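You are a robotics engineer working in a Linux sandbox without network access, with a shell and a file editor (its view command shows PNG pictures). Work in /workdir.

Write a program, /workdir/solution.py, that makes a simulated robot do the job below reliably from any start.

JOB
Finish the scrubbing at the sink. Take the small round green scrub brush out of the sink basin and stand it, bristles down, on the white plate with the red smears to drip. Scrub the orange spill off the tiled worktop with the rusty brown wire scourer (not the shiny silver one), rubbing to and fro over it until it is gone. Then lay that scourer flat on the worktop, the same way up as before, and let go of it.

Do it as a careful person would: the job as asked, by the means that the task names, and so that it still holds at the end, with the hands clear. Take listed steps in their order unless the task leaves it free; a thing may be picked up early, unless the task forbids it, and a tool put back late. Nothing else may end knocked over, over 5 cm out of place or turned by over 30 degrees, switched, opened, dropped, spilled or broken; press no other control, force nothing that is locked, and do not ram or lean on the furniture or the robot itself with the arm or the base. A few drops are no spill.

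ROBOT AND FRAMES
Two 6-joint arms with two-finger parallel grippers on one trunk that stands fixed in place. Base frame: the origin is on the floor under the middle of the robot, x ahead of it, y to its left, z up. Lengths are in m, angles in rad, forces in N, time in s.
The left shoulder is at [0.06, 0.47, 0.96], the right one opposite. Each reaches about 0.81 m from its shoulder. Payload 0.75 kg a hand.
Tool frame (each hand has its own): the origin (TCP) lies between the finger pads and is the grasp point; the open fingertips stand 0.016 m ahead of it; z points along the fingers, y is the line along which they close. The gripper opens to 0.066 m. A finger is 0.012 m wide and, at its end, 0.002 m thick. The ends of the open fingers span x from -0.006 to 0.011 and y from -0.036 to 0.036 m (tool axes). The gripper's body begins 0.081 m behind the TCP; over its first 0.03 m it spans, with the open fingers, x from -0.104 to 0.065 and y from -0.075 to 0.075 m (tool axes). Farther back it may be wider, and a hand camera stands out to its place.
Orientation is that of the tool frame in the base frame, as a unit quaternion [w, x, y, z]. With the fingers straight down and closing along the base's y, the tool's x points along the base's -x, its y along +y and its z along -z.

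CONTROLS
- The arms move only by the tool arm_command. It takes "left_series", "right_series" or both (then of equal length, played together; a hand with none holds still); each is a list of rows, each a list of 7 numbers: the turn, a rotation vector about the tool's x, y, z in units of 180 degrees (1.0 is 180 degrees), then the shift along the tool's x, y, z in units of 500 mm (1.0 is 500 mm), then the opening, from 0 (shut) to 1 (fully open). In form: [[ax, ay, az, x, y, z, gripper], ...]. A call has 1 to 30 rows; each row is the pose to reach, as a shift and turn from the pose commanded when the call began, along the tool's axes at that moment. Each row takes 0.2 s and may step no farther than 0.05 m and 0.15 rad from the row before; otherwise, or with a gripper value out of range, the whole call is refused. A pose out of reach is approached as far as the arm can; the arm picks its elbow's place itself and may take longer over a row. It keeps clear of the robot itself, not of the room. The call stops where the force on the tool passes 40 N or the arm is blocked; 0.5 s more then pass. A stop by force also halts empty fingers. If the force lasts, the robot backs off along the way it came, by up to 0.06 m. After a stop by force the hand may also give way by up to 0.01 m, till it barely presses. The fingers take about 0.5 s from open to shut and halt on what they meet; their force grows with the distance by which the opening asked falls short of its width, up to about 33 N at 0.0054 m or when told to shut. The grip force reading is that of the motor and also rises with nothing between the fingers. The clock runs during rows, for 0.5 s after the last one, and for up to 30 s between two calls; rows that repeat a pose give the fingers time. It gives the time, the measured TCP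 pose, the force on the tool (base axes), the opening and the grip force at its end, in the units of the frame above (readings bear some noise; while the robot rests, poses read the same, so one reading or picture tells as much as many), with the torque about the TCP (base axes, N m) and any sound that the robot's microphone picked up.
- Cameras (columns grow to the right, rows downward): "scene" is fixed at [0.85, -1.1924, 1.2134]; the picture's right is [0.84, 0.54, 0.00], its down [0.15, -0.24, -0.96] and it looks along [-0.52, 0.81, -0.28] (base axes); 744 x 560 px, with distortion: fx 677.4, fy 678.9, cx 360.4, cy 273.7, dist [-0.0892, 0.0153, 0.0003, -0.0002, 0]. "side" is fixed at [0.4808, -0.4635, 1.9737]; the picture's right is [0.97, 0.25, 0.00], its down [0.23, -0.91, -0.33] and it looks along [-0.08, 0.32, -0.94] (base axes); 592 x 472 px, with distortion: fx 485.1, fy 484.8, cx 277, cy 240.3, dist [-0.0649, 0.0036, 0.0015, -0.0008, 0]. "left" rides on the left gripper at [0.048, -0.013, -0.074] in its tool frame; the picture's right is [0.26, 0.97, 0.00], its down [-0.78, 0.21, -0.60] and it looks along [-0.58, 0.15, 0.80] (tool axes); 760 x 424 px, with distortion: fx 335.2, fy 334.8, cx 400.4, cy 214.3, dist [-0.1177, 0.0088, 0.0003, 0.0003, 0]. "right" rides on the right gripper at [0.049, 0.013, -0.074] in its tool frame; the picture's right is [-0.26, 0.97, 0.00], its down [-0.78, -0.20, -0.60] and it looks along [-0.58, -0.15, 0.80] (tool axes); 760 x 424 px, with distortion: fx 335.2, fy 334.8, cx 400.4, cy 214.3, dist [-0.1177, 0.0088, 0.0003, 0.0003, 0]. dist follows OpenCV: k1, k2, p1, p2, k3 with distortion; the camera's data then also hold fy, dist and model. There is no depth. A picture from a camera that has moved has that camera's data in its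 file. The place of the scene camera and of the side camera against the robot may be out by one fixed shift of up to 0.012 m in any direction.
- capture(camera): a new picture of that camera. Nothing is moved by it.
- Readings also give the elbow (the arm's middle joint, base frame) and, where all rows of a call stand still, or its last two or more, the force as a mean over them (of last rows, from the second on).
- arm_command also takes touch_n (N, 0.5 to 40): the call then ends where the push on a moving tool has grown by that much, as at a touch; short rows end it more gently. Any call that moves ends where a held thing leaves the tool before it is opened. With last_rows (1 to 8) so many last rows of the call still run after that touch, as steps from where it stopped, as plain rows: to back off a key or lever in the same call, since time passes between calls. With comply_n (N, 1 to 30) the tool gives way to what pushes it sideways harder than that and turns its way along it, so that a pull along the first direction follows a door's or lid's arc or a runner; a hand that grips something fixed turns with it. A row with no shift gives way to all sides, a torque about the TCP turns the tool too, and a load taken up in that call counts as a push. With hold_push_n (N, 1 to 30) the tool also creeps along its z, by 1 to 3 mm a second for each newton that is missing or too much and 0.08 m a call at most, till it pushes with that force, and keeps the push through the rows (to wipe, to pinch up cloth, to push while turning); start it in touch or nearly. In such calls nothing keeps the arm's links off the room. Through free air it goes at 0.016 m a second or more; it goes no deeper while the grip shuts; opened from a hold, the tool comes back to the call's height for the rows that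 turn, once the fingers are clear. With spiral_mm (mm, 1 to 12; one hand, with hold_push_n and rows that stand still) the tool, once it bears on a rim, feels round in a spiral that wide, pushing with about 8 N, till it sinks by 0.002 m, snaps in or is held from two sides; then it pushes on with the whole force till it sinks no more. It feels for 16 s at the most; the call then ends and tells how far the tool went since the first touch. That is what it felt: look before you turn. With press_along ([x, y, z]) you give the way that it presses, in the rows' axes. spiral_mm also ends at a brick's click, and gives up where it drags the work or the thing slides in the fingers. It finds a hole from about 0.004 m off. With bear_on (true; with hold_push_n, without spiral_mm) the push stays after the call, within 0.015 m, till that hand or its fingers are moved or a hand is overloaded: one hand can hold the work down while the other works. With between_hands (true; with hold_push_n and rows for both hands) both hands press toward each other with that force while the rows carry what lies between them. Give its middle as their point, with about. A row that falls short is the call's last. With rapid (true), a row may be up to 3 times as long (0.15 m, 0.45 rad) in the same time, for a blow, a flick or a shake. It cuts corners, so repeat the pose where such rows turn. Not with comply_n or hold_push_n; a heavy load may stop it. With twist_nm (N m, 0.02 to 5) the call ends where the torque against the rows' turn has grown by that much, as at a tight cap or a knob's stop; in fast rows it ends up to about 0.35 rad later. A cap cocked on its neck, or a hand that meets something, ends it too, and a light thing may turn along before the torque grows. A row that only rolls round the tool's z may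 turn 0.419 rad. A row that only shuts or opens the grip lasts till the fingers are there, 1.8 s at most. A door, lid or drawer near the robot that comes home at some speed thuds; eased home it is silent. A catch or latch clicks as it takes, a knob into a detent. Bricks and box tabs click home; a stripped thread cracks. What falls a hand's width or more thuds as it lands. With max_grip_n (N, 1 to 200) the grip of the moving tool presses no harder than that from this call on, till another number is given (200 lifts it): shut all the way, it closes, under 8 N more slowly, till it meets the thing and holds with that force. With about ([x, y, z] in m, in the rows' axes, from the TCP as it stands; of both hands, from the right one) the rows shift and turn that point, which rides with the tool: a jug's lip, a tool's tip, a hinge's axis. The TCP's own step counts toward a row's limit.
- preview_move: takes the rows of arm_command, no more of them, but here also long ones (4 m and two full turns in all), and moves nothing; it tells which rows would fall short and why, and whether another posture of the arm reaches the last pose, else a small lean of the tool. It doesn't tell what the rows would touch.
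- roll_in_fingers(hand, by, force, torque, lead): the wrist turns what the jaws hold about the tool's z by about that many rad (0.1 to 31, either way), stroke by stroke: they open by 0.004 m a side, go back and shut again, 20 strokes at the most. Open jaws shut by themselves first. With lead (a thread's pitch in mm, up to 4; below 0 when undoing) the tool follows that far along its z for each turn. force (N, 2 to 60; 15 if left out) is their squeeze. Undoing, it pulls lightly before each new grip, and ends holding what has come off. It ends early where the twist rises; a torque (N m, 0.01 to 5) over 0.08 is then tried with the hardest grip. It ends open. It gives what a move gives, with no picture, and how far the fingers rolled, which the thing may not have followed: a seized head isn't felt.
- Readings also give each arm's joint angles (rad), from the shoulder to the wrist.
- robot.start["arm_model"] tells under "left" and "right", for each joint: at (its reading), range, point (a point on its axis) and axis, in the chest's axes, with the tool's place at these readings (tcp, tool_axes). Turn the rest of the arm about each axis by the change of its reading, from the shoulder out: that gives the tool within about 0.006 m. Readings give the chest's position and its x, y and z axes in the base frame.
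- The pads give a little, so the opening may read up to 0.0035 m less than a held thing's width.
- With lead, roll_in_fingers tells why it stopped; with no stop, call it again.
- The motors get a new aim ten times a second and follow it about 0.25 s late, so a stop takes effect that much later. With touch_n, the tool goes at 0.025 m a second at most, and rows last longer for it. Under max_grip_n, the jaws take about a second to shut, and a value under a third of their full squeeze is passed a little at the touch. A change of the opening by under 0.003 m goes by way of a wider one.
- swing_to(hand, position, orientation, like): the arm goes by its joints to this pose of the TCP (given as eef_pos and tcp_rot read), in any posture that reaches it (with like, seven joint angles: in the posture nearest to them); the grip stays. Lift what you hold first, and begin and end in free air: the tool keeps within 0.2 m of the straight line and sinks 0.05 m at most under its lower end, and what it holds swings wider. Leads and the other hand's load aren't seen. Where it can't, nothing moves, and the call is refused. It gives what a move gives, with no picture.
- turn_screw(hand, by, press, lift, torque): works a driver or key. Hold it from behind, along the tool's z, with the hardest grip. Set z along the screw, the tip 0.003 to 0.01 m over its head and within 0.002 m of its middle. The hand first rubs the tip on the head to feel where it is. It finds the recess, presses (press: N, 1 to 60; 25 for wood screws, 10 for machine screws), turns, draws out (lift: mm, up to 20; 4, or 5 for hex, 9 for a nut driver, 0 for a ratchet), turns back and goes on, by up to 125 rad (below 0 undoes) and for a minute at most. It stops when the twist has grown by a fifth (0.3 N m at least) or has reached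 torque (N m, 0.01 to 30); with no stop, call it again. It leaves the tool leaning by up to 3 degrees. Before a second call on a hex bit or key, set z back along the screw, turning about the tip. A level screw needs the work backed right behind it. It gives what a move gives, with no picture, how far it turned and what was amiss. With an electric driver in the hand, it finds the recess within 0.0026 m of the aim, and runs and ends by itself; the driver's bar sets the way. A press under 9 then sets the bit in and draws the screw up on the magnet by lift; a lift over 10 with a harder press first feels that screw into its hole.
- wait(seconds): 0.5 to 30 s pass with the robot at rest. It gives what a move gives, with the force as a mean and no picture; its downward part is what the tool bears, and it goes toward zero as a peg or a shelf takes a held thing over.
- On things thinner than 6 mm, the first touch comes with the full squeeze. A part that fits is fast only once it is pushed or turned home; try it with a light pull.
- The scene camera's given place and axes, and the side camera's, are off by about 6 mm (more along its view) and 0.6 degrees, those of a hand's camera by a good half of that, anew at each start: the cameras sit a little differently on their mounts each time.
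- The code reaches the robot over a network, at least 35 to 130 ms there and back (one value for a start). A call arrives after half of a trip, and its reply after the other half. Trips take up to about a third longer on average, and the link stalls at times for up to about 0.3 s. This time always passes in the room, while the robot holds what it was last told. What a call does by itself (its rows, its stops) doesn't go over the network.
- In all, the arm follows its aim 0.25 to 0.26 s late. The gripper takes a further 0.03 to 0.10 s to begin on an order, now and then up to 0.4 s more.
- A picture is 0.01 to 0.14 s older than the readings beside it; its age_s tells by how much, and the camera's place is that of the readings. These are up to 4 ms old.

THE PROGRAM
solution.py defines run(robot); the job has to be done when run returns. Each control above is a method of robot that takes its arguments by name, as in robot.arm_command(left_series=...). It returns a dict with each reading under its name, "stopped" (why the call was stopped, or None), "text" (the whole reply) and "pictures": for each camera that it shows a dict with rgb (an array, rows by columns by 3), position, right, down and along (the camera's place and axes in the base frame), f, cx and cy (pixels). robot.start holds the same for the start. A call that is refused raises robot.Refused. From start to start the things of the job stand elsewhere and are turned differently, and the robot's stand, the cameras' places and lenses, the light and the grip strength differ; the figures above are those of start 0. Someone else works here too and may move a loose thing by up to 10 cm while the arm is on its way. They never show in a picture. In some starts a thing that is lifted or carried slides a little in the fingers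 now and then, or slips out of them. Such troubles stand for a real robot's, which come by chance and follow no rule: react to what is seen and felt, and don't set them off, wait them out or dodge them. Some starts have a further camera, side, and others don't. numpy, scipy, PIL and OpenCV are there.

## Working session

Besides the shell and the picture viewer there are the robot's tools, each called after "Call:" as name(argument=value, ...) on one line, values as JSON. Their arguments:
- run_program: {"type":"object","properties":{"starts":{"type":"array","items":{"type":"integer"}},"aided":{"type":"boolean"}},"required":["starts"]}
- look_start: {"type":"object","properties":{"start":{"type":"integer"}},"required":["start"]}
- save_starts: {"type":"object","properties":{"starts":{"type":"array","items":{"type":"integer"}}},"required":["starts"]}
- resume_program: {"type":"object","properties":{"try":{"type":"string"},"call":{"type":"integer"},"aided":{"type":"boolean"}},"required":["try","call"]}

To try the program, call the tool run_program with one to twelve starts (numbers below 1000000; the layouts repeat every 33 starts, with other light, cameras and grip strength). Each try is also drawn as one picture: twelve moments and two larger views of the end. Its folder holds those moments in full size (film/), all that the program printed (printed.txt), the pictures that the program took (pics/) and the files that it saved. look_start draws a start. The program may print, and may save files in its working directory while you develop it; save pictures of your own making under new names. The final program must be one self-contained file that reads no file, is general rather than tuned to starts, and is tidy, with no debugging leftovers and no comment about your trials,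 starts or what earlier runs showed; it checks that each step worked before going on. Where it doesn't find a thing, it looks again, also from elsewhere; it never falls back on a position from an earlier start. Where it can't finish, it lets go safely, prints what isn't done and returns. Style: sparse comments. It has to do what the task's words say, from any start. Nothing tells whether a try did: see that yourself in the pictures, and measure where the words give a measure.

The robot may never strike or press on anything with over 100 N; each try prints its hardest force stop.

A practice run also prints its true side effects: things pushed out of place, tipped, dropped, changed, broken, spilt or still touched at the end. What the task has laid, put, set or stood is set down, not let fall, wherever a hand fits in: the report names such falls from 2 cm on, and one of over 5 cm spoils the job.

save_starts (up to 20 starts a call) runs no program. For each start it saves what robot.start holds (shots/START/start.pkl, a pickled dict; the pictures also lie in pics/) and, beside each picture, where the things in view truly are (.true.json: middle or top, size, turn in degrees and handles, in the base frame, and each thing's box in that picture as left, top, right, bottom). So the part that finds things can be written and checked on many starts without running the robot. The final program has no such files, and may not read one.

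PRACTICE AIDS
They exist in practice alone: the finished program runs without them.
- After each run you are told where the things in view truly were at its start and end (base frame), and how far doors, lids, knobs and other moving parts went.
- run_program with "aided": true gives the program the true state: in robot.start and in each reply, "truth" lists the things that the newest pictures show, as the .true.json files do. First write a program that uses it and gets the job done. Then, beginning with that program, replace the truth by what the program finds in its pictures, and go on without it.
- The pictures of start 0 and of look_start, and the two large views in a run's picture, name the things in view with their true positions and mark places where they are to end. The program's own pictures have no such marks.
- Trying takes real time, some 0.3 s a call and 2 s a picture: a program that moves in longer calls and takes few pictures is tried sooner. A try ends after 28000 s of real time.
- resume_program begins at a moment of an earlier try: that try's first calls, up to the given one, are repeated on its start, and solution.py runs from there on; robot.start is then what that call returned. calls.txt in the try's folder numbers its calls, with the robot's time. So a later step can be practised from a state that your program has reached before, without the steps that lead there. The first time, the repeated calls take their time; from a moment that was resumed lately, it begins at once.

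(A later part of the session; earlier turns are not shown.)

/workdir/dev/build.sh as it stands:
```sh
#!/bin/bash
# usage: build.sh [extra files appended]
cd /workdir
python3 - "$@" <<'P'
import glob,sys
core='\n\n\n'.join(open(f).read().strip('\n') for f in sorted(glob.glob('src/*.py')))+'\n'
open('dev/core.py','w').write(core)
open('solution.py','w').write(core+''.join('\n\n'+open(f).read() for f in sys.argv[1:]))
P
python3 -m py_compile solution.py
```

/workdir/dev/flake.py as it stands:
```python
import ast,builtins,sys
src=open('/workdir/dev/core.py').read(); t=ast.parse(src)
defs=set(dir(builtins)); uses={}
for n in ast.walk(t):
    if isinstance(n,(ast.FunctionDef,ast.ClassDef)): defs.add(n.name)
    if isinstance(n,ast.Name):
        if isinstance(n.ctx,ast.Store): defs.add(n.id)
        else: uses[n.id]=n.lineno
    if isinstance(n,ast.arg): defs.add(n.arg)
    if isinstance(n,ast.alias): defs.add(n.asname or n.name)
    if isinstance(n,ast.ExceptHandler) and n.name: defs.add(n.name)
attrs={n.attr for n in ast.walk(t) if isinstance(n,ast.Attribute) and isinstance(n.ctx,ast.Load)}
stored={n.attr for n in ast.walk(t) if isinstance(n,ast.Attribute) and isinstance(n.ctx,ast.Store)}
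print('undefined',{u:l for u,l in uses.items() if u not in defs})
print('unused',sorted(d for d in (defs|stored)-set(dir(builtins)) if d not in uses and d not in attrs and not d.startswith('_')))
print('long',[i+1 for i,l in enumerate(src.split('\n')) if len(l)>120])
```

View /workdir/dev/m1.jpg

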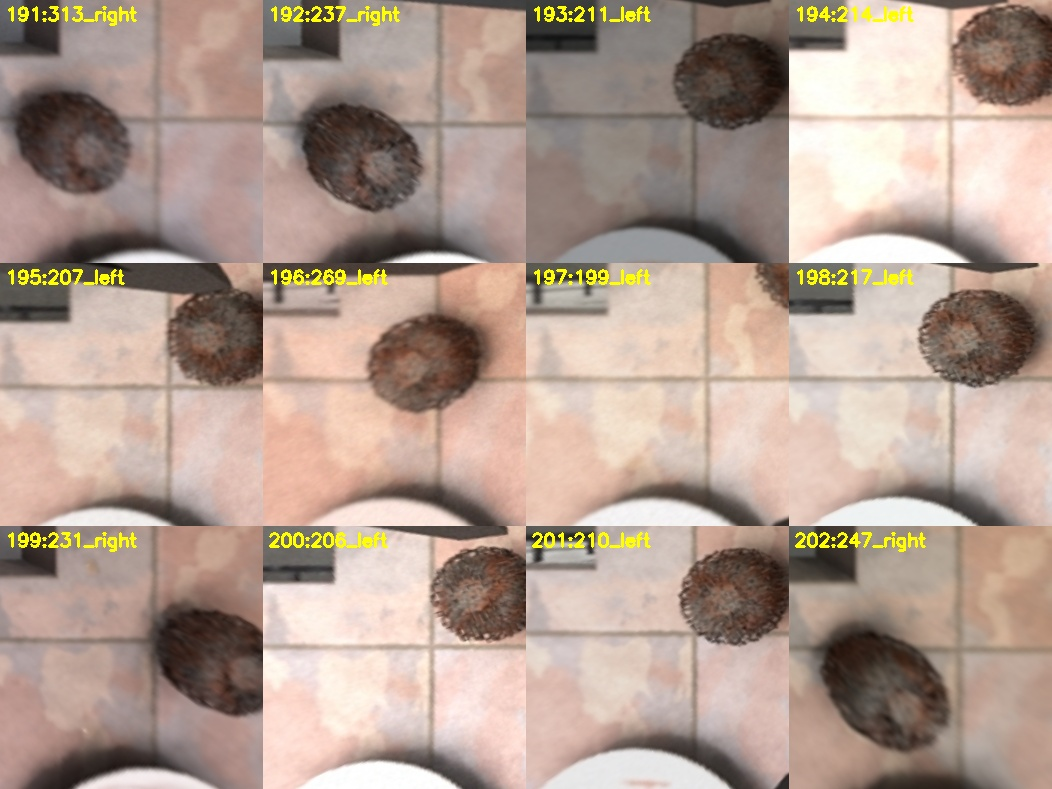

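```bash
cd /workdir; diff -rq src old/src13; dev/build.sh; python3 dev/flake.py; wc -l solution.py; grep -n "open(\|truth\|pickle\|imwrite\|_log\|TODO\|print(" solution.py; echo ---; grep -n '^\s*#\|  # ' solution.py; echo ---; cat src/10_view.py src/30_brush.py src/31_white.py src/32_scourer.py | grep -n '"""'
```

```text
undefined {}
unused []
long []
1660 solution.py
1314:                print(f'Trying again: {trouble}.')
1635:                print(f'Trying again: {trouble}.')
1655:        print(f'Not done: {undone} ({trouble}).')
1660:            print(f'Not done: drawing the {arm.side} hand back ({trouble}).')
---
15:# The robot.
45:# The furniture's sizes; those of the sink count from its near left corner.
57:# The things' sizes; outlines are (height, radius).
131:        # The camera may truly be turned about the pivot by some slack (rad).
1059:        # What to add to places seen from the helper's lookout to get them as the worker sees them.
1330:        # The height at which each TCP reads when its fingertips touch the worktop.
---
2:    """A picture with its camera."""
43:        """The image's values at a grid of points."""
48:        """The part of the picture that these spheres hide."""
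60:        """Correct the camera's turn by the room's edges, which run along the base's axes; None if too few."""
95:    """The brush's pose, fitted to the outline of its green cap; it stands, or is tipped by about that angle."""
145:    """Points of a level square."""
156:    """The level outline of a white thing, as points with outward normals; the less stiff, the freer its height."""
164:        """The place near the guess where the outline best parts white from darker."""
175:        """The place that brings the outline onto the camera's rays through the edge, and the share that then fits."""
199:        """Its place (x, y, seeming rise) and the share of its outline that was seen there."""
222:    """Weighted mean over a ring round each cell, and the share of the ring that has weight."""
232:    """How much a picture varies in all directions at once, which an edge doesn't."""
239:    """Where a picture shows darkish, wiry, rust-coloured discs of the scourer's size."""
260:    """Its middle, seen lying flat from above, or None."""
270:    """The guess, moved sideways to where a low camera sees the scourer, or None."""
282:    """Refine its middle from where the wire ends along each spoke."""
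```

Call:
run_program(starts=[203,204,205,206,207,208,209,210,211,212,213,214])

```text
start 203: the program ran to its end; ended at 311 s after 187 calls; force stops 0; side effects: none; picture: runs/090_start203/film.png
truly, at the start (base frame, m): palm scrub brush middle [0.57, -0.289, 0.723], turned 79.0 degrees; side plate middle [0.6, 0.17, 0.913], turned -90.0 degrees; worn rusty scourer middle [0.404, 0.294, 0.92], turned -165.0 degrees; cereal bowl middle [0.65, 0.55, 0.937], turned -90.0 degrees; dish brush middle [0.735, 0.325, 0.923], turned -86.0 degrees; top drawer middle [0.602, 0.37, 0.767], slid to 0.0 (shut 0.0, open 0.64)
truly, at the end (base frame, m): palm scrub brush middle [0.623, 0.164, 0.936], turned -12.0 degrees; side plate middle [0.626, 0.17, 0.913], turned -92.0 degrees; worn rusty scourer middle [0.37, 0.184, 0.92]; cereal bowl middle [0.65, 0.55, 0.937], turned -90.0 degrees; rubber sink stopper middle [0.42, 0.8, 0.917], turned -90.0 degrees; top drawer middle [0.602, 0.37, 0.767], slid to 0.0 (shut 0.0, open 0.64)
truly, parts that move: top drawer slides from 0 (shut) to 640 (open) mm: 0 at the start, 0 to 0 on the way, 0 at the end; cream cleanser flip lid turns from 0 (shut) to 150 (open) degrees: -0 at the start, -0 to -0 on the way, -0 at the end; tap spout turns from 0 (shut) to 55 (open) degrees: 0 at the start, 0 to 0 on the way, 0 at the end; temperature knob turns from 0 (shut) to 80 (open) degrees: -0 at the start, -0 to -0 on the way, -0 at the end; tap lever turns from 0 (shut) to 28 (open) degrees: 0 at the start, 0 to 0 on the way, 0 at the end; soap pump slides from 0 (shut) to 13 (open) mm: -0 at the start, -0 to -0 on the way, -0 at the end; right sink cupboard door turns from 0 (shut) to 108 (open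) degrees: 0 at the start, 0 to 0 on the way, 0 at the end; left sink cupboard door turns from 0 (shut) to 88 (open) degrees: 0 at the start, 0 to 0 on the way, 0 at the end

start 204: the program ran to its end; ended at 89 s after 68 calls; force stops 0; side effects: brush tipped; brush was dropped, not set down; palm scrub brush was let fall 6 cm into its place; picture: runs/090_start204/film.png
truly, at the start (base frame, m): palm scrub brush middle [0.692, -0.435, 0.723], turned -114.0 degrees; side plate middle [0.55, -0.08, 0.913], turned -90.0 degrees; worn rusty scourer middle [0.397, 0.172, 0.92], turned -112.0 degrees; tiled worktop top [0.62, 0.57, 0.903], turned -90.0 degrees; cereal bowl middle [0.6, 0.3, 0.937], turned -90.0 degrees; top drawer middle [0.552, 0.12, 0.767], slid to 0.0 (shut 0.0, open 0.64); dish brush middle [0.685, 0.075, 0.923], turned -86.0 degrees
truly, at the end (base frame, m): palm scrub brush middle [0.634, -0.482, 0.723], turned 49.0 degrees; side plate middle [0.55, -0.08, 0.913], turned -90.0 degrees; worn rusty scourer middle [0.397, 0.172, 0.92], turned -112.0 degrees; tiled worktop top [0.62, 0.57, 0.903], turned -90.0 degrees; rubber sink stopper middle [0.37, 0.55, 0.917], turned -90.0 degrees; sponge middle [0.4, 0.75, 0.919]; cereal bowl middle [0.6, 0.3, 0.937], turned -90.0 degrees
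truly, parts that move: top drawer slides from 0 (shut) to 640 (open) mm: 0 at the start, 0 to 0 on the way, 0 at the end; cream cleanser flip lid turns from 0 (shut) to 150 (open) degrees: -0 at the start, -0 to -0 on the way, -0 at the end; tap spout turns from 0 (shut) to 55 (open) degrees: 0 at the start, 0 to 0 on the way, 0 at the end; temperature knob turns from 0 (shut) to 80 (open) degrees: -0 at the start, -0 to -0 on the way, -0 at the end; tap lever turns from 0 (shut) to 28 (open) degrees: 0 at the start, 0 to 0 on the way, 0 at the end; dispenser neck turns from 0 (shut) to 60 (open) degrees: 0 at the start, 0 to 0 on the way, 0 at the end; soap pump slides from 0 (shut) to 13 (open) mm: -0 at the start, -0 to -0 on the way, -0 at the end
Trying again: the right hand lost what it held.
Not done: standing the brush on the plate, scrubbing the spill away (the brush was not found).

start 205: the program ran to its end; ended at 300 s after 186 calls; force stops 0; side effects: none; picture: runs/090_start205/film.png
truly, at the start (base frame, m): palm scrub brush middle [0.605, -0.372, 0.723], turned -90.0 degrees; side plate middle [0.55, -0.08, 0.913], turned -90.0 degrees; worn rusty scourer middle [0.437, 0.12, 0.92], turned 115.0 degrees; tiled worktop top [0.62, 0.57, 0.903], turned -90.0 degrees; cereal bowl middle [0.6, 0.3, 0.937], turned -90.0 degrees; top drawer middle [0.552, 0.12, 0.767], slid to 0.0 (shut 0.0, open 0.64); dish brush middle [0.685, 0.075, 0.923], turned -86.0 degrees
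truly, at the end (base frame, m): palm scrub brush middle [0.568, -0.067, 0.936], turned -135.0 degrees; side plate middle [0.573, -0.071, 0.913], turned -85.0 degrees; worn rusty scourer middle [0.36, 0.007, 0.92]; rubber sink stopper middle [0.37, 0.55, 0.917], turned -90.0 degrees; sponge middle [0.4, 0.75, 0.919], turned -90.0 degrees; cereal bowl middle [0.6, 0.3, 0.937], turned -90.0 degrees
truly, parts that move: top drawer slides from 0 (shut) to 640 (open) mm: 0 at the start, 0 to 0 on the way, 0 at the end; cream cleanser flip lid turns from 0 (shut) to 150 (open) degrees: -0 at the start, -0 to -0 on the way, -0 at the end; tap spout turns from 0 (shut) to 55 (open) degrees: 0 at the start, 0 to 0 on the way, 0 at the end; temperature knob turns from 0 (shut) to 80 (open) degrees: -0 at the start, -0 to -0 on the way, -0 at the end; tap lever turns from 0 (shut) to 28 (open) degrees: 0 at the start, 0 to 0 on the way, 0 at the end; left sink cupboard door turns from 0 (shut) to 88 (open) degrees: 0 at the start, 0 to 0 on the way, 0 at the end

start 206: the program ran to its end; ended at 318 s after 198 calls; force stops 0; side effects: none; picture: runs/090_start206/film.png
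truly, at the start (base frame, m): palm scrub brush middle [0.63, -0.262, 0.723], turned -42.0 degrees; side plate middle [0.55, 0.12, 0.913], turned -90.0 degrees; worn rusty scourer middle [0.325, 0.275, 0.92], turned 93.0 degrees; tiled worktop top [0.62, 0.77, 0.903], turned -90.0 degrees
truly, at the end (base frame, m): palm scrub brush middle [0.584, 0.118, 0.936], turned 114.0 degrees; side plate middle [0.579, 0.118, 0.913], turned -91.0 degrees; worn rusty scourer middle [0.337, 0.176, 0.92]; tiled worktop top [0.62, 0.77, 0.903], turned -90.0 degrees; cereal bowl middle [0.6, 0.5, 0.937], turned -90.0 degrees; rubber sink stopper middle [0.37, 0.75, 0.917], turned -90.0 degrees; top drawer middle [0.552, 0.32, 0.767], slid to 0.0 (shut 0.0, open 0.64)
truly, parts that move: top drawer slides from 0 (shut) to 640 (open) mm: 0 at the start, 0 to 0 on the way, 0 at the end; cream cleanser flip lid turns from 0 (shut) to 150 (open) degrees: -0 at the start, -0 to -0 on the way, -0 at the end; tap spout turns from 0 (shut) to 55 (open) degrees: 0 at the start, 0 to 0 on the way, 0 at the end; temperature knob turns from 0 (shut) to 80 (open) degrees: -0 at the start, -0 to -0 on the way, -0 at the end; tap lever turns from 0 (shut) to 28 (open) degrees: 0 at the start, 0 to 0 on the way, 0 at the end; second drawer slides from 0 (shut) to 640 (open) mm: 0 at the start, 0 to 0 on the way, 0 at the end; spray bottle trigger turns from 0 (shut) to 20 (open) degrees: -0 at the start, -0 to -0 on the way, -0 at the end

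start 207: the program ran to its end; ended at 359 s after 212 calls; force stops 0; side effects: none; picture: runs/090_start207/film.png
truly, at the start (base frame, m): palm scrub brush middle [0.501, -0.174, 0.723], turned 27.0 degrees; side plate middle [0.55, 0.12, 0.913], turned -90.0 degrees; worn rusty scourer middle [0.382, 0.295, 0.92], turned 27.0 degrees; cereal bowl middle [0.6, 0.5, 0.937], turned -90.0 degrees; dish brush middle [0.685, 0.275, 0.923], turned -86.0 degrees; top drawer middle [0.552, 0.32, 0.767], slid to 0.0 (shut 0.0, open 0.64)
truly, at the end (base frame, m): palm scrub brush middle [0.571, 0.113, 0.936], turned -35.0 degrees; side plate middle [0.575, 0.12, 0.913], turned -93.0 degrees; worn rusty scourer middle [0.336, 0.17, 0.92]; cereal bowl middle [0.6, 0.5, 0.937], turned -90.0 degrees; rubber sink stopper middle [0.37, 0.75, 0.917], turned -90.0 degrees; top drawer middle [0.552, 0.32, 0.767], slid to 0.0 (shut 0.0, open 0.64)
truly, parts that move: top drawer slides from 0 (shut) to 640 (open) mm: 0 at the start, 0 to 0 on the way, 0 at the end; cream cleanser flip lid turns from 0 (shut) to 150 (open) degrees: -0 at the start, -0 to -0 on the way, -0 at the end; tap spout turns from 0 (shut) to 55 (open) degrees: 0 at the start, 0 to 0 on the way, 0 at the end; tap lever turns from 0 (shut) to 28 (open) degrees: 0 at the start, 0 to 0 on the way, 0 at the end; second drawer slides from 0 (shut) to 640 (open) mm: 0 at the start, 0 to 0 on the way, 0 at the end; spray bottle trigger turns from 0 (shut) to 20 (open) degrees: -0 at the start, -0 to -0 on the way, -0 at the end

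start 208: the program ran to its end; ended at 319 s after 209 calls; force stops 1, the hardest at 40 N; side effects: old scourer tipped; old scourer on the floor; old scourer was dropped, not set down; picture: runs/090_start208/film.png
truly, at the start (base frame, m): palm scrub brush middle [0.538, -0.183, 0.723], turned -173.0 degrees; side plate middle [0.55, 0.17, 0.913], turned -90.0 degrees; worn rusty scourer middle [0.447, 0.414, 0.92], turned 7.0 degrees; dish brush middle [0.685, 0.325, 0.923], turned -86.0 degrees; top drawer middle [0.552, 0.37, 0.767], slid to 0.0 (shut 0.0, open 0.64); cereal bowl middle [0.6, 0.55, 0.937], turned -90.0 degrees
truly, at the end (base frame, m): palm scrub brush middle [0.576, 0.164, 0.936], turned 135.0 degrees; side plate middle [0.577, 0.167, 0.913], turned -95.0 degrees; worn rusty scourer middle [0.095, 0.4, 0.035]; tiled worktop top [0.62, 0.82, 0.903], turned -90.0 degrees; cereal bowl middle [0.6, 0.55, 0.937], turned -90.0 degrees; rubber sink stopper middle [0.37, 0.8, 0.917], turned -90.0 degrees; top drawer middle [0.552, 0.37, 0.767], slid to -0.0 (shut 0.0, open 0.64); dish brush middle [0.685, 0.325, 0.923], turned -86.0 degrees
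truly, parts that move: top drawer slides from 0 (shut) to 640 (open) mm: 0 at the start, 0 to 0 on the way, -0 at the end; cream cleanser flip lid turns from 0 (shut) to 150 (open) degrees: -0 at the start, -0 to -0 on the way, -0 at the end; tap spout turns from 0 (shut) to 55 (open) degrees: 0 at the start, 0 to 0 on the way, 0 at the end; temperature knob turns from 0 (shut) to 80 (open) degrees: -0 at the start, -0 to -0 on the way, -0 at the end; second drawer slides from 0 (shut) to 640 (open) mm: 0 at the start, 0 to 0 on the way, 0 at the end; spray bottle trigger turns from 0 (shut) to 20 (open) degrees: -0 at the start, -0 to -0 on the way, -0 at the end
Trying again: the scourer is not firmly in the fingers.
Trying again: the scourer has been moved.
Trying again: the scourer has been moved.
Trying again: the scourer is no longer where it was.
Not done: scrubbing the spill away and laying the scourer flat (the rusty scourer was not found).

start 209: the program ran to its end; ended at 276 s after 171 calls; force stops 0; side effects: none; picture: runs/090_start209/film.png
truly, at the start (base frame, m): palm scrub brush middle [0.643, -0.409, 0.723], turned 136.0 degrees; side plate middle [0.55, -0.08, 0.913], turned -90.0 degrees; worn rusty scourer middle [0.355, 0.196, 0.92], turned -148.0 degrees; tiled worktop top [0.62, 0.57, 0.903], turned -90.0 degrees; cereal bowl middle [0.6, 0.3, 0.937], turned -90.0 degrees; top drawer middle [0.552, 0.12, 0.767], slid to 0.0 (shut 0.0, open 0.64); dish brush middle [0.685, 0.075, 0.923], turned -86.0 degrees
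truly, at the end (base frame, m): palm scrub brush middle [0.574, -0.065, 0.936], turned -142.0 degrees; side plate middle [0.575, -0.075, 0.913], turned -87.0 degrees; worn rusty scourer middle [0.337, 0.016, 0.921]; tiled worktop top [0.62, 0.57, 0.903], turned -90.0 degrees; rubber sink stopper middle [0.37, 0.55, 0.917], turned -90.0 degrees; sponge middle [0.4, 0.75, 0.919], turned -90.0 degrees; cereal bowl middle [0.6, 0.3, 0.937], turned -90.0 degrees
truly, parts that move: top drawer slides from 0 (shut) to 640 (open) mm: 0 at the start, 0 to 0 on the way, 0 at the end; cream cleanser flip lid turns from 0 (shut) to 150 (open) degrees: -0 at the start, -0 to -0 on the way, -0 at the end; tap spout turns from 0 (shut) to 55 (open) degrees: 0 at the start, 0 to 0 on the way, 0 at the end; temperature knob turns from 0 (shut) to 80 (open) degrees: -0 at the start, -0 to -0 on the way, -0 at the end; tap lever turns from 0 (shut) to 28 (open) degrees: 0 at the start, 0 to 0 on the way, 0 at the end; left sink cupboard door turns from 0 (shut) to 88 (open) degrees: 0 at the start, 0 to 0 on the way, 0 at the end; second drawer slides from 0 (shut) to 640 (open) mm: 0 at the start, 0 to 0 on the way, 0 at the end

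start 210: the program ran to its end; ended at 306 s after 182 calls; force stops 0; side effects: none; picture: runs/090_start210/film.png
truly, at the start (base frame, m): palm scrub brush middle [0.561, -0.23, 0.723], turned -17.0 degrees; side plate middle [0.55, 0.12, 0.913], turned -90.0 degrees; worn rusty scourer middle [0.456, 0.373, 0.92], turned -90.0 degrees; dish brush middle [0.685, 0.275, 0.923], turned -86.0 degrees; cereal bowl middle [0.6, 0.5, 0.937], turned -90.0 degrees; top drawer middle [0.552, 0.32, 0.767], slid to 0.0 (shut 0.0, open 0.64)
truly, at the end (base frame, m): palm scrub brush middle [0.571, 0.111, 0.936], turned 119.0 degrees; side plate middle [0.576, 0.117, 0.913], turned -93.0 degrees; worn rusty scourer middle [0.355, 0.165, 0.92]; cereal bowl middle [0.6, 0.5, 0.937], turned -90.0 degrees; rubber sink stopper middle [0.37, 0.75, 0.917], turned -90.0 degrees; top drawer middle [0.552, 0.32, 0.767], slid to 0.0 (shut 0.0, open 0.64)
truly, parts that move: top drawer slides from 0 (shut) to 640 (open) mm: 0 at the start, 0 to 0 on the way, 0 at the end; cream cleanser flip lid turns from 0 (shut) to 150 (open) degrees: -0 at the start, -0 to -0 on the way, -0 at the end; tap spout turns from 0 (shut) to 55 (open) degrees: 0 at the start, 0 to 0 on the way, 0 at the end; temperature knob turns from 0 (shut) to 80 (open) degrees: -0 at the start, -0 to -0 on the way, -0 at the end; tap lever turns from 0 (shut) to 28 (open) degrees: 0 at the start, 0 to 0 on the way, 0 at the end; second drawer slides from 0 (shut) to 640 (open) mm: 0 at the start, 0 to 0 on the way, 0 at the end; spray bottle trigger turns from 0 (shut) to 20 (open) degrees: -0 at the start, -0 to -0 on the way, -0 at the end

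start 211: the program ran to its end; ended at 356 s after 214 calls; force stops 0; side effects: none; picture: runs/090_start211/film.png
truly, at the start (base frame, m): palm scrub brush middle [0.509, -0.405, 0.723], turned 89.0 degrees; side plate middle [0.55, -0.08, 0.913], turned -90.0 degrees; worn rusty scourer middle [0.368, 0.042, 0.92], turned 100.0 degrees; top drawer middle [0.552, 0.12, 0.767], slid to 0.0 (shut 0.0, open 0.64); dish brush middle [0.685, 0.075, 0.923], turned -86.0 degrees; cereal bowl middle [0.6, 0.3, 0.937], turned -90.0 degrees
truly, at the end (base frame, m): palm scrub brush middle [0.58, -0.078, 0.936], turned 14.0 degrees; side plate middle [0.583, -0.071, 0.913], turned -85.0 degrees; worn rusty scourer middle [0.363, 0.004, 0.921]; rubber sink stopper middle [0.37, 0.55, 0.917], turned -90.0 degrees; sponge middle [0.4, 0.75, 0.919], turned -90.0 degrees; cereal bowl middle [0.6, 0.3, 0.937], turned -90.0 degrees
truly, parts that move: top drawer slides from 0 (shut) to 640 (open) mm: 0 at the start, 0 to 0 on the way, 0 at the end; cream cleanser flip lid turns from 0 (shut) to 150 (open) degrees: -0 at the start, -0 to -0 on the way, -0 at the end; tap spout turns from 0 (shut) to 55 (open) degrees: 0 at the start, 0 to 0 on the way, 0 at the end; temperature knob turns from 0 (shut) to 80 (open) degrees: -0 at the start, -0 to -0 on the way, -0 at the end; left sink cupboard door turns from 0 (shut) to 88 (open) degrees: 0 at the start, 0 to 0 on the way, 0 at the end; tap lever turns from 0 (shut) to 28 (open) degrees: 0 at the start, 0 to 0 on the way, 0 at the end

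start 212: the program ran to its end; ended at 743 s after 464 calls; force stops 0; side effects: none; picture: runs/090_start212/film.png
truly, at the start (base frame, m): palm scrub brush middle [0.694, -0.185, 0.723], turned -113.0 degrees; side plate middle [0.55, 0.12, 0.913], turned -90.0 degrees; worn rusty scourer middle [0.391, 0.235, 0.92], turned 12.0 degrees; dish brush middle [0.685, 0.275, 0.923], turned -86.0 degrees; top drawer middle [0.552, 0.32, 0.767], slid to 0.0 (shut 0.0, open 0.64); dish rack middle [0.68, -0.975, 0.966], turned 0.0 degrees
truly, at the end (base frame, m): palm scrub brush middle [0.579, 0.121, 0.936], turned -39.0 degrees; side plate middle [0.577, 0.121, 0.913], turned -91.0 degrees; worn rusty scourer middle [0.402, 0.143, 0.921]; cereal bowl middle [0.6, 0.5, 0.937], turned -90.0 degrees; rubber sink stopper middle [0.37, 0.75, 0.917], turned -90.0 degrees; top drawer middle [0.552, 0.32, 0.767], slid to 0.0 (shut 0.0, open 0.64)
truly, parts that move: top drawer slides from 0 (shut) to 640 (open) mm: 0 at the start, 0 to 0 on the way, 0 at the end; cream cleanser flip lid turns from 0 (shut) to 150 (open) degrees: -0 at the start, -0 to -0 on the way, -0 at the end; tap spout turns from 0 (shut) to 55 (open) degrees: 0 at the start, 0 to 0 on the way, 0 at the end; temperature knob turns from 0 (shut) to 80 (open) degrees: -0 at the start, -0 to -0 on the way, -0 at the end; tap lever turns from 0 (shut) to 28 (open) degrees: 0 at the start, 0 to 0 on the way, 0 at the end; soap pump slides from 0 (shut) to 13 (open) mm: -0 at the start, -0 to -0 on the way, -0 at the end; second drawer slides from 0 (shut) to 640 (open) mm: 0 at the start, 0 to 0 on the way, 0 at the end; spray bottle trigger turns from 0 (shut) to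 20 (open) degrees: -0 at the start, -0 to -0 on the way, -0 at the end
Trying again: the scourer is not firmly in the fingers.

start 213: the program ran to its end; ended at 313 s after 195 calls; force stops 0; side effects: none; picture: runs/090_start213/film.png
truly, at the start (base frame, m): palm scrub brush middle [0.598, -0.141, 0.723], turned 63.0 degrees; side plate middle [0.6, 0.17, 0.913], turned -90.0 degrees; worn rusty scourer middle [0.613, 0.335, 0.92], turned -151.0 degrees; tiled worktop top [0.67, 0.82, 0.903], turned -90.0 degrees; dish brush middle [0.735, 0.325, 0.923], turned -86.0 degrees; top drawer middle [0.602, 0.37, 0.767], slid to 0.0 (shut 0.0, open 0.64)
truly, at the end (base frame, m): palm scrub brush middle [0.629, 0.174, 0.936], turned 136.0 degrees; side plate middle [0.629, 0.17, 0.913], turned -92.0 degrees; worn rusty scourer middle [0.361, 0.189, 0.921]; cereal bowl middle [0.65, 0.55, 0.937], turned -90.0 degrees; rubber sink stopper middle [0.42, 0.8, 0.917], turned -90.0 degrees; top drawer middle [0.602, 0.37, 0.767], slid to 0.0 (shut 0.0, open 0.64)
truly, parts that move: top drawer slides from 0 (shut) to 640 (open) mm: 0 at the start, 0 to 0 on the way, 0 at the end; cream cleanser flip lid turns from 0 (shut) to 150 (open) degrees: -0 at the start, -0 to -0 on the way, -0 at the end; tap spout turns from 0 (shut) to 55 (open) degrees: 0 at the start, 0 to 0 on the way, 0 at the end; temperature knob turns from 0 (shut) to 80 (open) degrees: -0 at the start, -0 to -0 on the way, -0 at the end; second drawer slides from 0 (shut) to 640 (open) mm: 0 at the start, 0 to 0 on the way, 0 at the end; spray bottle trigger turns from 0 (shut) to 20 (open) degrees: -0 at the start, -0 to -0 on the way, -0 at the end

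start 214: the program ran to its end; ended at 234 s after 157 calls; force stops 0; side effects: old scourer on the floor; old scourer was dropped, not set down; picture: runs/090_start214/film.png
truly, at the start (base frame, m): palm scrub brush middle [0.553, -0.161, 0.723], turned -147.0 degrees; side plate middle [0.55, 0.17, 0.913], turned -90.0 degrees; worn rusty scourer middle [0.342, 0.336, 0.92], turned -40.0 degrees; dish brush middle [0.685, 0.325, 0.923], turned -86.0 degrees; cereal bowl middle [0.6, 0.55, 0.937], turned -90.0 degrees
truly, at the end (base frame, m): palm scrub brush middle [0.577, 0.171, 0.936], turned -49.0 degrees; side plate middle [0.574, 0.17, 0.913], turned -93.0 degrees; worn rusty scourer middle [0.332, -0.152, 0.018]; tiled worktop top [0.62, 0.82, 0.903], turned -90.0 degrees; cereal bowl middle [0.6, 0.55, 0.937], turned -90.0 degrees; rubber sink stopper middle [0.37, 0.8, 0.917], turned -90.0 degrees; dish brush middle [0.685, 0.325, 0.923], turned -86.0 degrees
truly, parts that move: top drawer slides from 0 (shut) to 640 (open) mm: 0 at the start, 0 to 0 on the way, 0 at the end; cream cleanser flip lid turns from 0 (shut) to 150 (open) degrees: -0 at the start, -0 to -0 on the way, -0 at the end; tap spout turns from 0 (shut) to 55 (open) degrees: 0 at the start, 0 to 0 on the way, 0 at the end; temperature knob turns from 0 (shut) to 80 (open) degrees: -0 at the start, -0 to -0 on the way, -0 at the end; second drawer slides from 0 (shut) to 640 (open) mm: 0 at the start, 0 to 0 on the way, 0 at the end; spray bottle trigger turns from 0 (shut) to 20 (open) degrees: -0 at the start, -0 to -0 on the way, -0 at the end
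Trying again: the scourer is not firmly in the fingers.
Not done: scrubbing the spill away and laying the scourer flat (the rusty scourer was not found).
```

```bash
cd /workdir; ls; ls -d */ | tail -30; wc -l src/*.py
```

```text
__pycache__
dev
old
pics
runs
shots
solution.py
src
start0
__pycache__/
dev/
old/
pics/
runs/
shots/
src/
start0/
  116 src/00_head.py
   82 src/10_view.py
   53 src/15_blobs.py
  327 src/20_arm.py
   61 src/30_brush.py
   77 src/31_white.py
   76 src/32_scourer.py
   60 src/33_spill.py
  180 src/40_plan.py
  109 src/50_kitchen.py
  159 src/60_brushjob.py
  321 src/70_scrubjob.py
   17 src/90_run.py
 1638 total
```

```bash
cd /workdir; cat src/70_scrubjob.py
```

```text
class ScrubJob:
    """The scourer is wider than the open jaws, so they slide on and off it sideways while the other hand stops it."""

    def __init__(self, kitchen):
        self.kitchen = kitchen
        self.arm, self.helper = kitchen.worker, kitchen.helper
        self.lag, self.lead = 0.004, 0.0
        self.meeting = self.mismatch = None
        self.plate_goal = kitchen.spill.first_plate
        # The height at which each TCP reads when its fingertips touch the worktop.
        self.levels = {self.arm: WORKTOP_Z + FINGERTIP, self.helper: WORKTOP_Z + FINGERTIP}

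    def spot(self, place, reach):
        kitchen = self.kitchen
        view = kitchen.look_at(kitchen.nearer(place), at_height(place, SCOURER_Z), 0.32)
        view.hidden |= view.behind([at_height(kitchen.plate, WELL_Z)], [0.8 * PLATE_RADIUS])
        return find_scourer(view, place, reach, least=0.62)

    def seek(self, expected):
        around = [[-0.01, 0.35], [0.1, 0.35], [-0.04, 0.15], [-0.01, 0.5], [-0.06, 0.3], [0.06, 0.2], [0.25, 0.4]]
        for place in [*expected, *(self.kitchen.sink.corner + around)]:
            scourer = self.spot(place, 0.22)
            if scourer is not None and apart(scourer, place) > 0.12:
                scourer = self.spot(scourer, 0.06)
            if scourer is not None:
                return scourer
        raise Failed('the rusty scourer was not found')

    def watch(self, arm, guess, reach):
        view = arm.look()
        view.position -= UP * (self.levels[arm] - FINGERTIP - WORKTOP_Z)
        scourer = find_scourer(view, guess, reach)
        if scourer is None:
            raise Failed('the scourer is no longer where it was')
        return scourer

    def land(self, arm, spot, axes):
        arm.settle(at_height(spot, WORKTOP_Z + 0.06), axes, 0.005)
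        arm.shift(at_height(spot, self.levels[arm] + 0.01) - arm.position, step=0.015)
        if self.kitchen.sink.margin(spot) > 0.02:
            if not arm.touch_down(WORKTOP_Z + FINGERTIP):
                raise Failed('the fingers did not get down to the worktop')
            self.levels[arm] = arm.position[2]

    def course(self, start, end):
        """Places along the worktop that keep off the edge and come no nearer the plate than their ends."""
        plate = self.kitchen.plate
        line = np.linspace(start[:2], end[:2], int(apart(start, end) / 0.027) + 2)
        gaps = np.clip(apart(line[[0, -1]], plate) - PLATE_RADIUS, 0.025, 0.055)
        return self.kitchen.sink.inland(skirt(line, plate, PLATE_RADIUS + np.linspace(*gaps, len(line))))

    def skim(self, arm, places, yaws, height, **options):
        """Along the worktop, with the fingertips that far above it."""
        spots = [at_height(place, self.levels[arm] - self.lag + height) for place in places]
        yaws = np.broadcast_to(yaws, len(spots))
        return arm.through([(spot, arm.upright(spot, yaw)) for spot, yaw in zip(spots, yaws)], **options)

    def back_off(self, arm, way):
        arm.through([(arm.aim + way + rise * UP, arm.aim_axes) for rise in (0.003, 0.07)], 0.015)

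    def push_plate(self, goal):
        kitchen = self.kitchen
        arm, yaw, back = plan_push([self.arm], kitchen.plate, goal, PLATE_RADIUS, [], blind=True)
        behind = (PLATE_RADIUS + 0.002) * back - attitude(yaw) @ TIP
        spot = at_height(kitchen.plate + behind[:2], WORKTOP_Z + 0.07) + 0.025 * back
        arm.travel(spot, arm.upright(spot, yaw), kitchen.room, ROAM_Z)
        self.land(arm, spot, arm.upright(spot, yaw))
        self.skim(arm, np.array([kitchen.plate, goal]) + behind[:2], yaw, 0.004, step=0.006)
        self.back_off(arm, 0.025 * back)

    def review(self, scourer):
        """Look at the spill with the worker out of the way, then from its side at what the scourer hides."""
        kitchen, spill = self.kitchen, self.kitchen.spill

        def unseen_in(view):
            if scourer is not None:
                view.hidden |= view.behind([scourer], [SCOURER_RADIUS + 0.015])
            return ~spill.review(view, kitchen.plate) & spill.dirty

        kitchen.park(self.arm)
        unseen = unseen_in(kitchen.overlook())
        if not spill.gone and unseen.sum() > spill.dirty.sum() / 2:
            unseen_in(kitchen.look_at(self.arm, spill.points[unseen].mean(0), 0.26))

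    def bare_spill(self, scourer):
        """Where the spill runs under the plate, ease that off it, no farther than needed from its first place."""
        kitchen, spill = self.kitchen, self.kitchen.spill
        places = spill.first_plate + np.arange(0, 0.14, 0.002)[:, None] * unit(spill.first_plate - spill.middle)
        for _ in range(10):
            if spill.gap(kitchen.plate) > PLATE_GAP / 2:
                return
            self.plate_goal = next((place for place in places if spill.gap(place) > PLATE_GAP), places[-1])
            self.push_plate(self.plate_goal)
            self.review(scourer)
        raise Failed('the plate could not be moved off the spill')

    def peek(self, arm, guess, yaw, reach):
        above = at_height(guess + 0.01 * level(yaw), WORKTOP_Z + 0.08)
        arm.travel(above, arm.upright(above, yaw), self.kitchen.room, CARRY_Z)
        return self.watch(arm, guess, reach)

    def herd(self, arm, scourer, place, yaw, back):
        """Push the scourer to the place with narrowed fingers, so that opening them frees it."""
        self.kitchen.make_way(arm)
        seen = self.peek(arm, scourer, yaw, 0.04)
        if apart(seen, scourer) > 0.03:
            raise Failed('the scourer has been moved')
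        spot = seen + 0.045 * back
        self.land(arm, spot, arm.upright(spot, yaw))
        self.skim(arm, [spot], yaw, GRIP_LEVEL)
        arm.jaws(HERDING)
        goal = place if apart(scourer, place) > 0.025 else seen - 0.005 * back
        self.skim(arm, self.course(seen, goal) + HERDING_LEAD * back[:2], yaw, GRIP_LEVEL, step=0.015)
        arm.jaws(OPEN)

    def fetch(self, scourer):
        """Bring it, before the worker's open fingers, to where both hands reach it. Returns the place and the yaw."""
        kitchen, arm = self.kitchen, self.arm
        for _ in range(4):
            place, yaw = plan_meeting(arm, self.helper, kitchen.sink, kitchen.plate, scourer)
            in_line = unit(scourer - place) @ level(yaw) > 0.85
            within_reach = arm.reaches(scourer + 0.04 * level(yaw) + 0.04 * UP, attitude(yaw))
            if apart(scourer, place) < 0.025 or (in_line and within_reach):
                self.herd(arm, scourer, place, yaw, level(yaw))
                return place, yaw
            pusher, yaw, back = plan_push((arm, self.helper), scourer, place, HERDING_LEAD, [kitchen.plate])
            self.herd(pusher, scourer, place, yaw, back)
            self.back_off(pusher, 0.01 * back)
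            scourer = self.peek(pusher, place, yaw, 0.06)
        raise Failed('the scourer would not be pushed within reach')

    def ahead(self, yaw):
        """How far the scourer's middle lies before the worker's pads."""
        pads = self.arm.position + self.arm.axes @ PAD
        offset = (pads - self.watch(self.arm, pads, 0.06)) @ turn(UP * yaw)
        if abs(offset[1]) > 0.015:
            raise Failed('the scourer has got away sideways')
        return offset[0]

    def lower_tips(self, place, height):
        """Bring the helper's fingertips down on the place from above."""
        helper, axes = self.helper, self.helper.aim_axes
        position = at_height(place, WORKTOP_Z + height) - axes @ TIP
        helper.move(position + 0.025 * UP, then=PINNING)
        helper.settle(position + 0.02 * UP, axes, 0.005)
        for _ in range(3):
            if (drop := min(helper.position[2] - position[2], 0.032 + helper.aim[2] - helper.position[2])) > 0.002:
                helper.shift(-drop * UP, step=0.01)

    def sight(self, guess):
        view = self.helper.look()
        view.slack = 0.05
        view.square_up()
        return sight_scourer(view, guess)

    def set_stop(self, yaw):
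        """Hold the helper's fingertips just beyond the scourer, aimed by its own camera."""
        helper, axes, back = self.helper, attitude(yaw, STOP_TILT), level(yaw)
        guess = at_height(self.arm.position + self.arm.axes @ PAD - self.ahead(yaw) * back, SCOURER_Z)
        helper.travel(guess - (STOP_GAP + 0.03) * back + 0.035 * UP - axes @ TIP, axes, self.kitchen.room, ROAM_Z)
        scourer = self.sight(guess)
        if scourer is None:
            raise Failed('the helping hand does not see the scourer')
        self.mismatch = scourer - guess
        self.lower_tips(scourer - STOP_GAP * back, 0.016)

    @property
    def too_high(self):
        return self.arm.position[2] - self.levels[self.arm] - GRIP_LEVEL

    def hover(self):
        """Bring the worker's fingertips to the height at which they grip, with no strain left that would raise them."""
        arm = self.arm
        for _ in range(6):
            if abs(self.too_high) < 0.0018:
                break
            arm.shift(-0.8 * self.too_high * UP)
        arm.shift(np.clip(arm.position[2] - arm.aim[2], -0.007, 0) * UP)

    def feed(self, yaw):
        """Push the scourer in between the worker's open fingers. Returns how far ahead its middle is then."""
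        helper, start, height = self.helper, self.helper.aim, self.helper.position[2]
        for _ in range(14):
            ahead = self.ahead(yaw)
            if ahead < -0.002 or apart(helper.aim, start) > 0.11:
                break
            step = np.clip(0.8 * ahead + 0.004, 0.003, 0.02)
            helper.shift(step * level(yaw) + np.clip(height - helper.position[2], -0.004, 0.004) * UP, step=0.005)
            if self.too_high > 0.003:
                self.arm.shift(-0.003 * UP)
        if not -0.019 < ahead < 0.008:
            raise Failed('the scourer did not come between the fingers')
        return ahead

    def grip(self, scourer):
        """The jaws press lightly: shut hard, they would squeeze it out."""
        arm, helper = self.arm, self.helper
        place, yaw = self.fetch(scourer)
        arm.move(arm.aim, attitude(yaw, GRIP_TILT))
        self.hover()
        self.set_stop(yaw)
        self.meeting = place + 0.01 * level(yaw), yaw
        try:
            ahead = self.feed(yaw)
            self.mismatch = helper.position + helper.axes @ TIP + (DENTED_RADIUS + ahead) * level(yaw) - arm.position
            arm.jaws(HOLDING)
        finally:
            helper.shift(-0.025 * level(yaw), step=0.01)
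            helper.shift(0.04 * UP - 0.03 * level(yaw), step=0.015, then=OPEN)
        arm.move(arm.aim, attitude(yaw))
        self.check_hold()
        self.lead = 0.007 + ahead

    def check_hold(self):
        if self.arm.has_lost_hold:
            raise Failed('the scourer is not firmly in the fingers')

    def is_between_fingers(self):
        arm = self.arm
        return find_scourer(arm.look(), arm.position, 0.025, arm.position[2]) is not None

    def take_to(self, place, yaw):
        arm = self.arm
        first_yaw = arm.bearing(arm.aim) + arm.swivel(arm.aim, arm.aim_axes)
        course = self.course(arm.aim, place)
        return self.skim(arm, course[1:], np.linspace(first_yaw, yaw, len(course))[1:], 0.004)

    def rub(self, gap, times):
        kitchen, arm, spill = self.kitchen, self.arm, self.kitchen.spill
        plates = [kitchen.plate, self.plate_goal]
        for lane in plan_lanes(arm, spill, kitchen.sink, plates, gap, self.lead):
            yaw = arm.bearing(lane[0])
            if apart(arm.aim, arm.shoulder) > apart(lane[0], arm.shoulder) - 0.005:
                self.take_to(lane[0] - 0.01 * heading(yaw), yaw)
            strokes = np.concatenate([lane[1:], lane[::-1]] * times)
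            for height in (0.0015, 0.003):
                self.take_to(lane[0], yaw)
                self.check_hold()
                cut_short = self.skim(arm, strokes, arm.bearing(strokes.T), height)
                self.check_hold()
                if not cut_short:
                    rise = 0.003 if apart(arm.position, arm.aim) > TIP_DRAG else 0.001
                    self.lag += np.clip(arm.position[2] - self.levels[arm] - 0.003, -rise, 0.004)
                    break

    def inspect(self, view):
        """How much of the spill the helper still sees, with the worker now on this side of it and now on that."""
        kitchen, spill = self.kitchen, self.kitchen.spill
        unseen = spill.dirty
        for _ in range(2):
            if unseen.any():
                aside = plan_aside(self.arm, view, spill.points[unseen], kitchen.sink, kitchen.plate)
                self.take_to(aside, self.arm.bearing(aside))
                self.check_hold()
                unseen = unseen & ~spill.review(kitchen.look_out()[0], kitchen.plate)
        return (spill.dirty & ~unseen).sum()

    def scrub(self):
        """Rub what is left, each time nearer the plate, unless this grip does little."""
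        spill, (view, _) = self.kitchen.spill, self.kitchen.look_out()
        for gap, times in ((0.041, 2), (0.034, 4), (0.028, 4), (0.024, 4)):
            if (before := spill.dirty.sum()) == 0:
                return
            self.rub(gap, times)
            if not 0 < self.inspect(view) < max(0.7 * before, 0.1 * spill.ever_dirty.sum()):
                return

    def lay(self, yaw):
        """The helper holds it down while the opened fingers draw off it."""
        arm, helper = self.arm, self.helper
        arm.wedged = True
        arm.jaws(OPEN)
        aside, axes, low = attitude(yaw, ASIDE_TILT), attitude(yaw, STOP_TILT), arm.aim
        for height in (0.026, 0.022, 0.018):
            arm.move(low, aside)
            guess = at_height(arm.position + self.mismatch, SCOURER_Z)
            helper.travel(guess + 0.052 * UP - 0.043 * level(yaw) - axes @ TIP, axes, self.kitchen.room, ROAM_Z)
            scourer = self.sight(guess)
            helper.jaws(PINNING)
            self.lower_tips((guess if scourer is None else scourer) + 0.007 * level(yaw), height)
            arm.shift(-0.08 * aside[:, 2], step=0.012)
            arm.shift(-0.03 * aside[:, 2])
            helper.shift(0.05 * UP - 0.02 * level(yaw), step=0.012)
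            helper.shift(0.03 * UP - 0.06 * level(yaw), then=OPEN)
            arm.wedged = self.is_between_fingers()
            if not arm.wedged:
                return
        arm.move(low)
        raise Failed('the scourer sticks in the fingers')

    def let_go(self):
        """If it is still held, lay it where it was gripped. Returns where the fingers left the worktop."""
        arm, (place, yaw) = self.arm, self.meeting
        for tries_left in (2, 1, 0):
            if arm.squeeze < LEAST_SQUEEZE and not self.is_between_fingers():
                break
            cut_short = self.take_to(place, yaw)
            if not (cut_short and tries_left):
                self.lay(yaw)
                return place
        arm.jaws(OPEN)
        arm.shift(0.06 * UP, step=0.015)
        return arm.position

    def do(self):
        self.review(None)
        self.bare_spill(None)
        scourer = self.seek([])
        for _ in range(7):
            self.meeting = None
            try:
                self.grip(scourer)
                self.scrub()
            except Failed as trouble:
                print(f'Trying again: {trouble}.')
            scourer = self.seek([scourer if self.meeting is None else self.let_go()])
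            self.review(scourer)
            if self.kitchen.spill.gone:
                return
            self.bare_spill(scourer)
        raise Failed('some of the spill is left')
```

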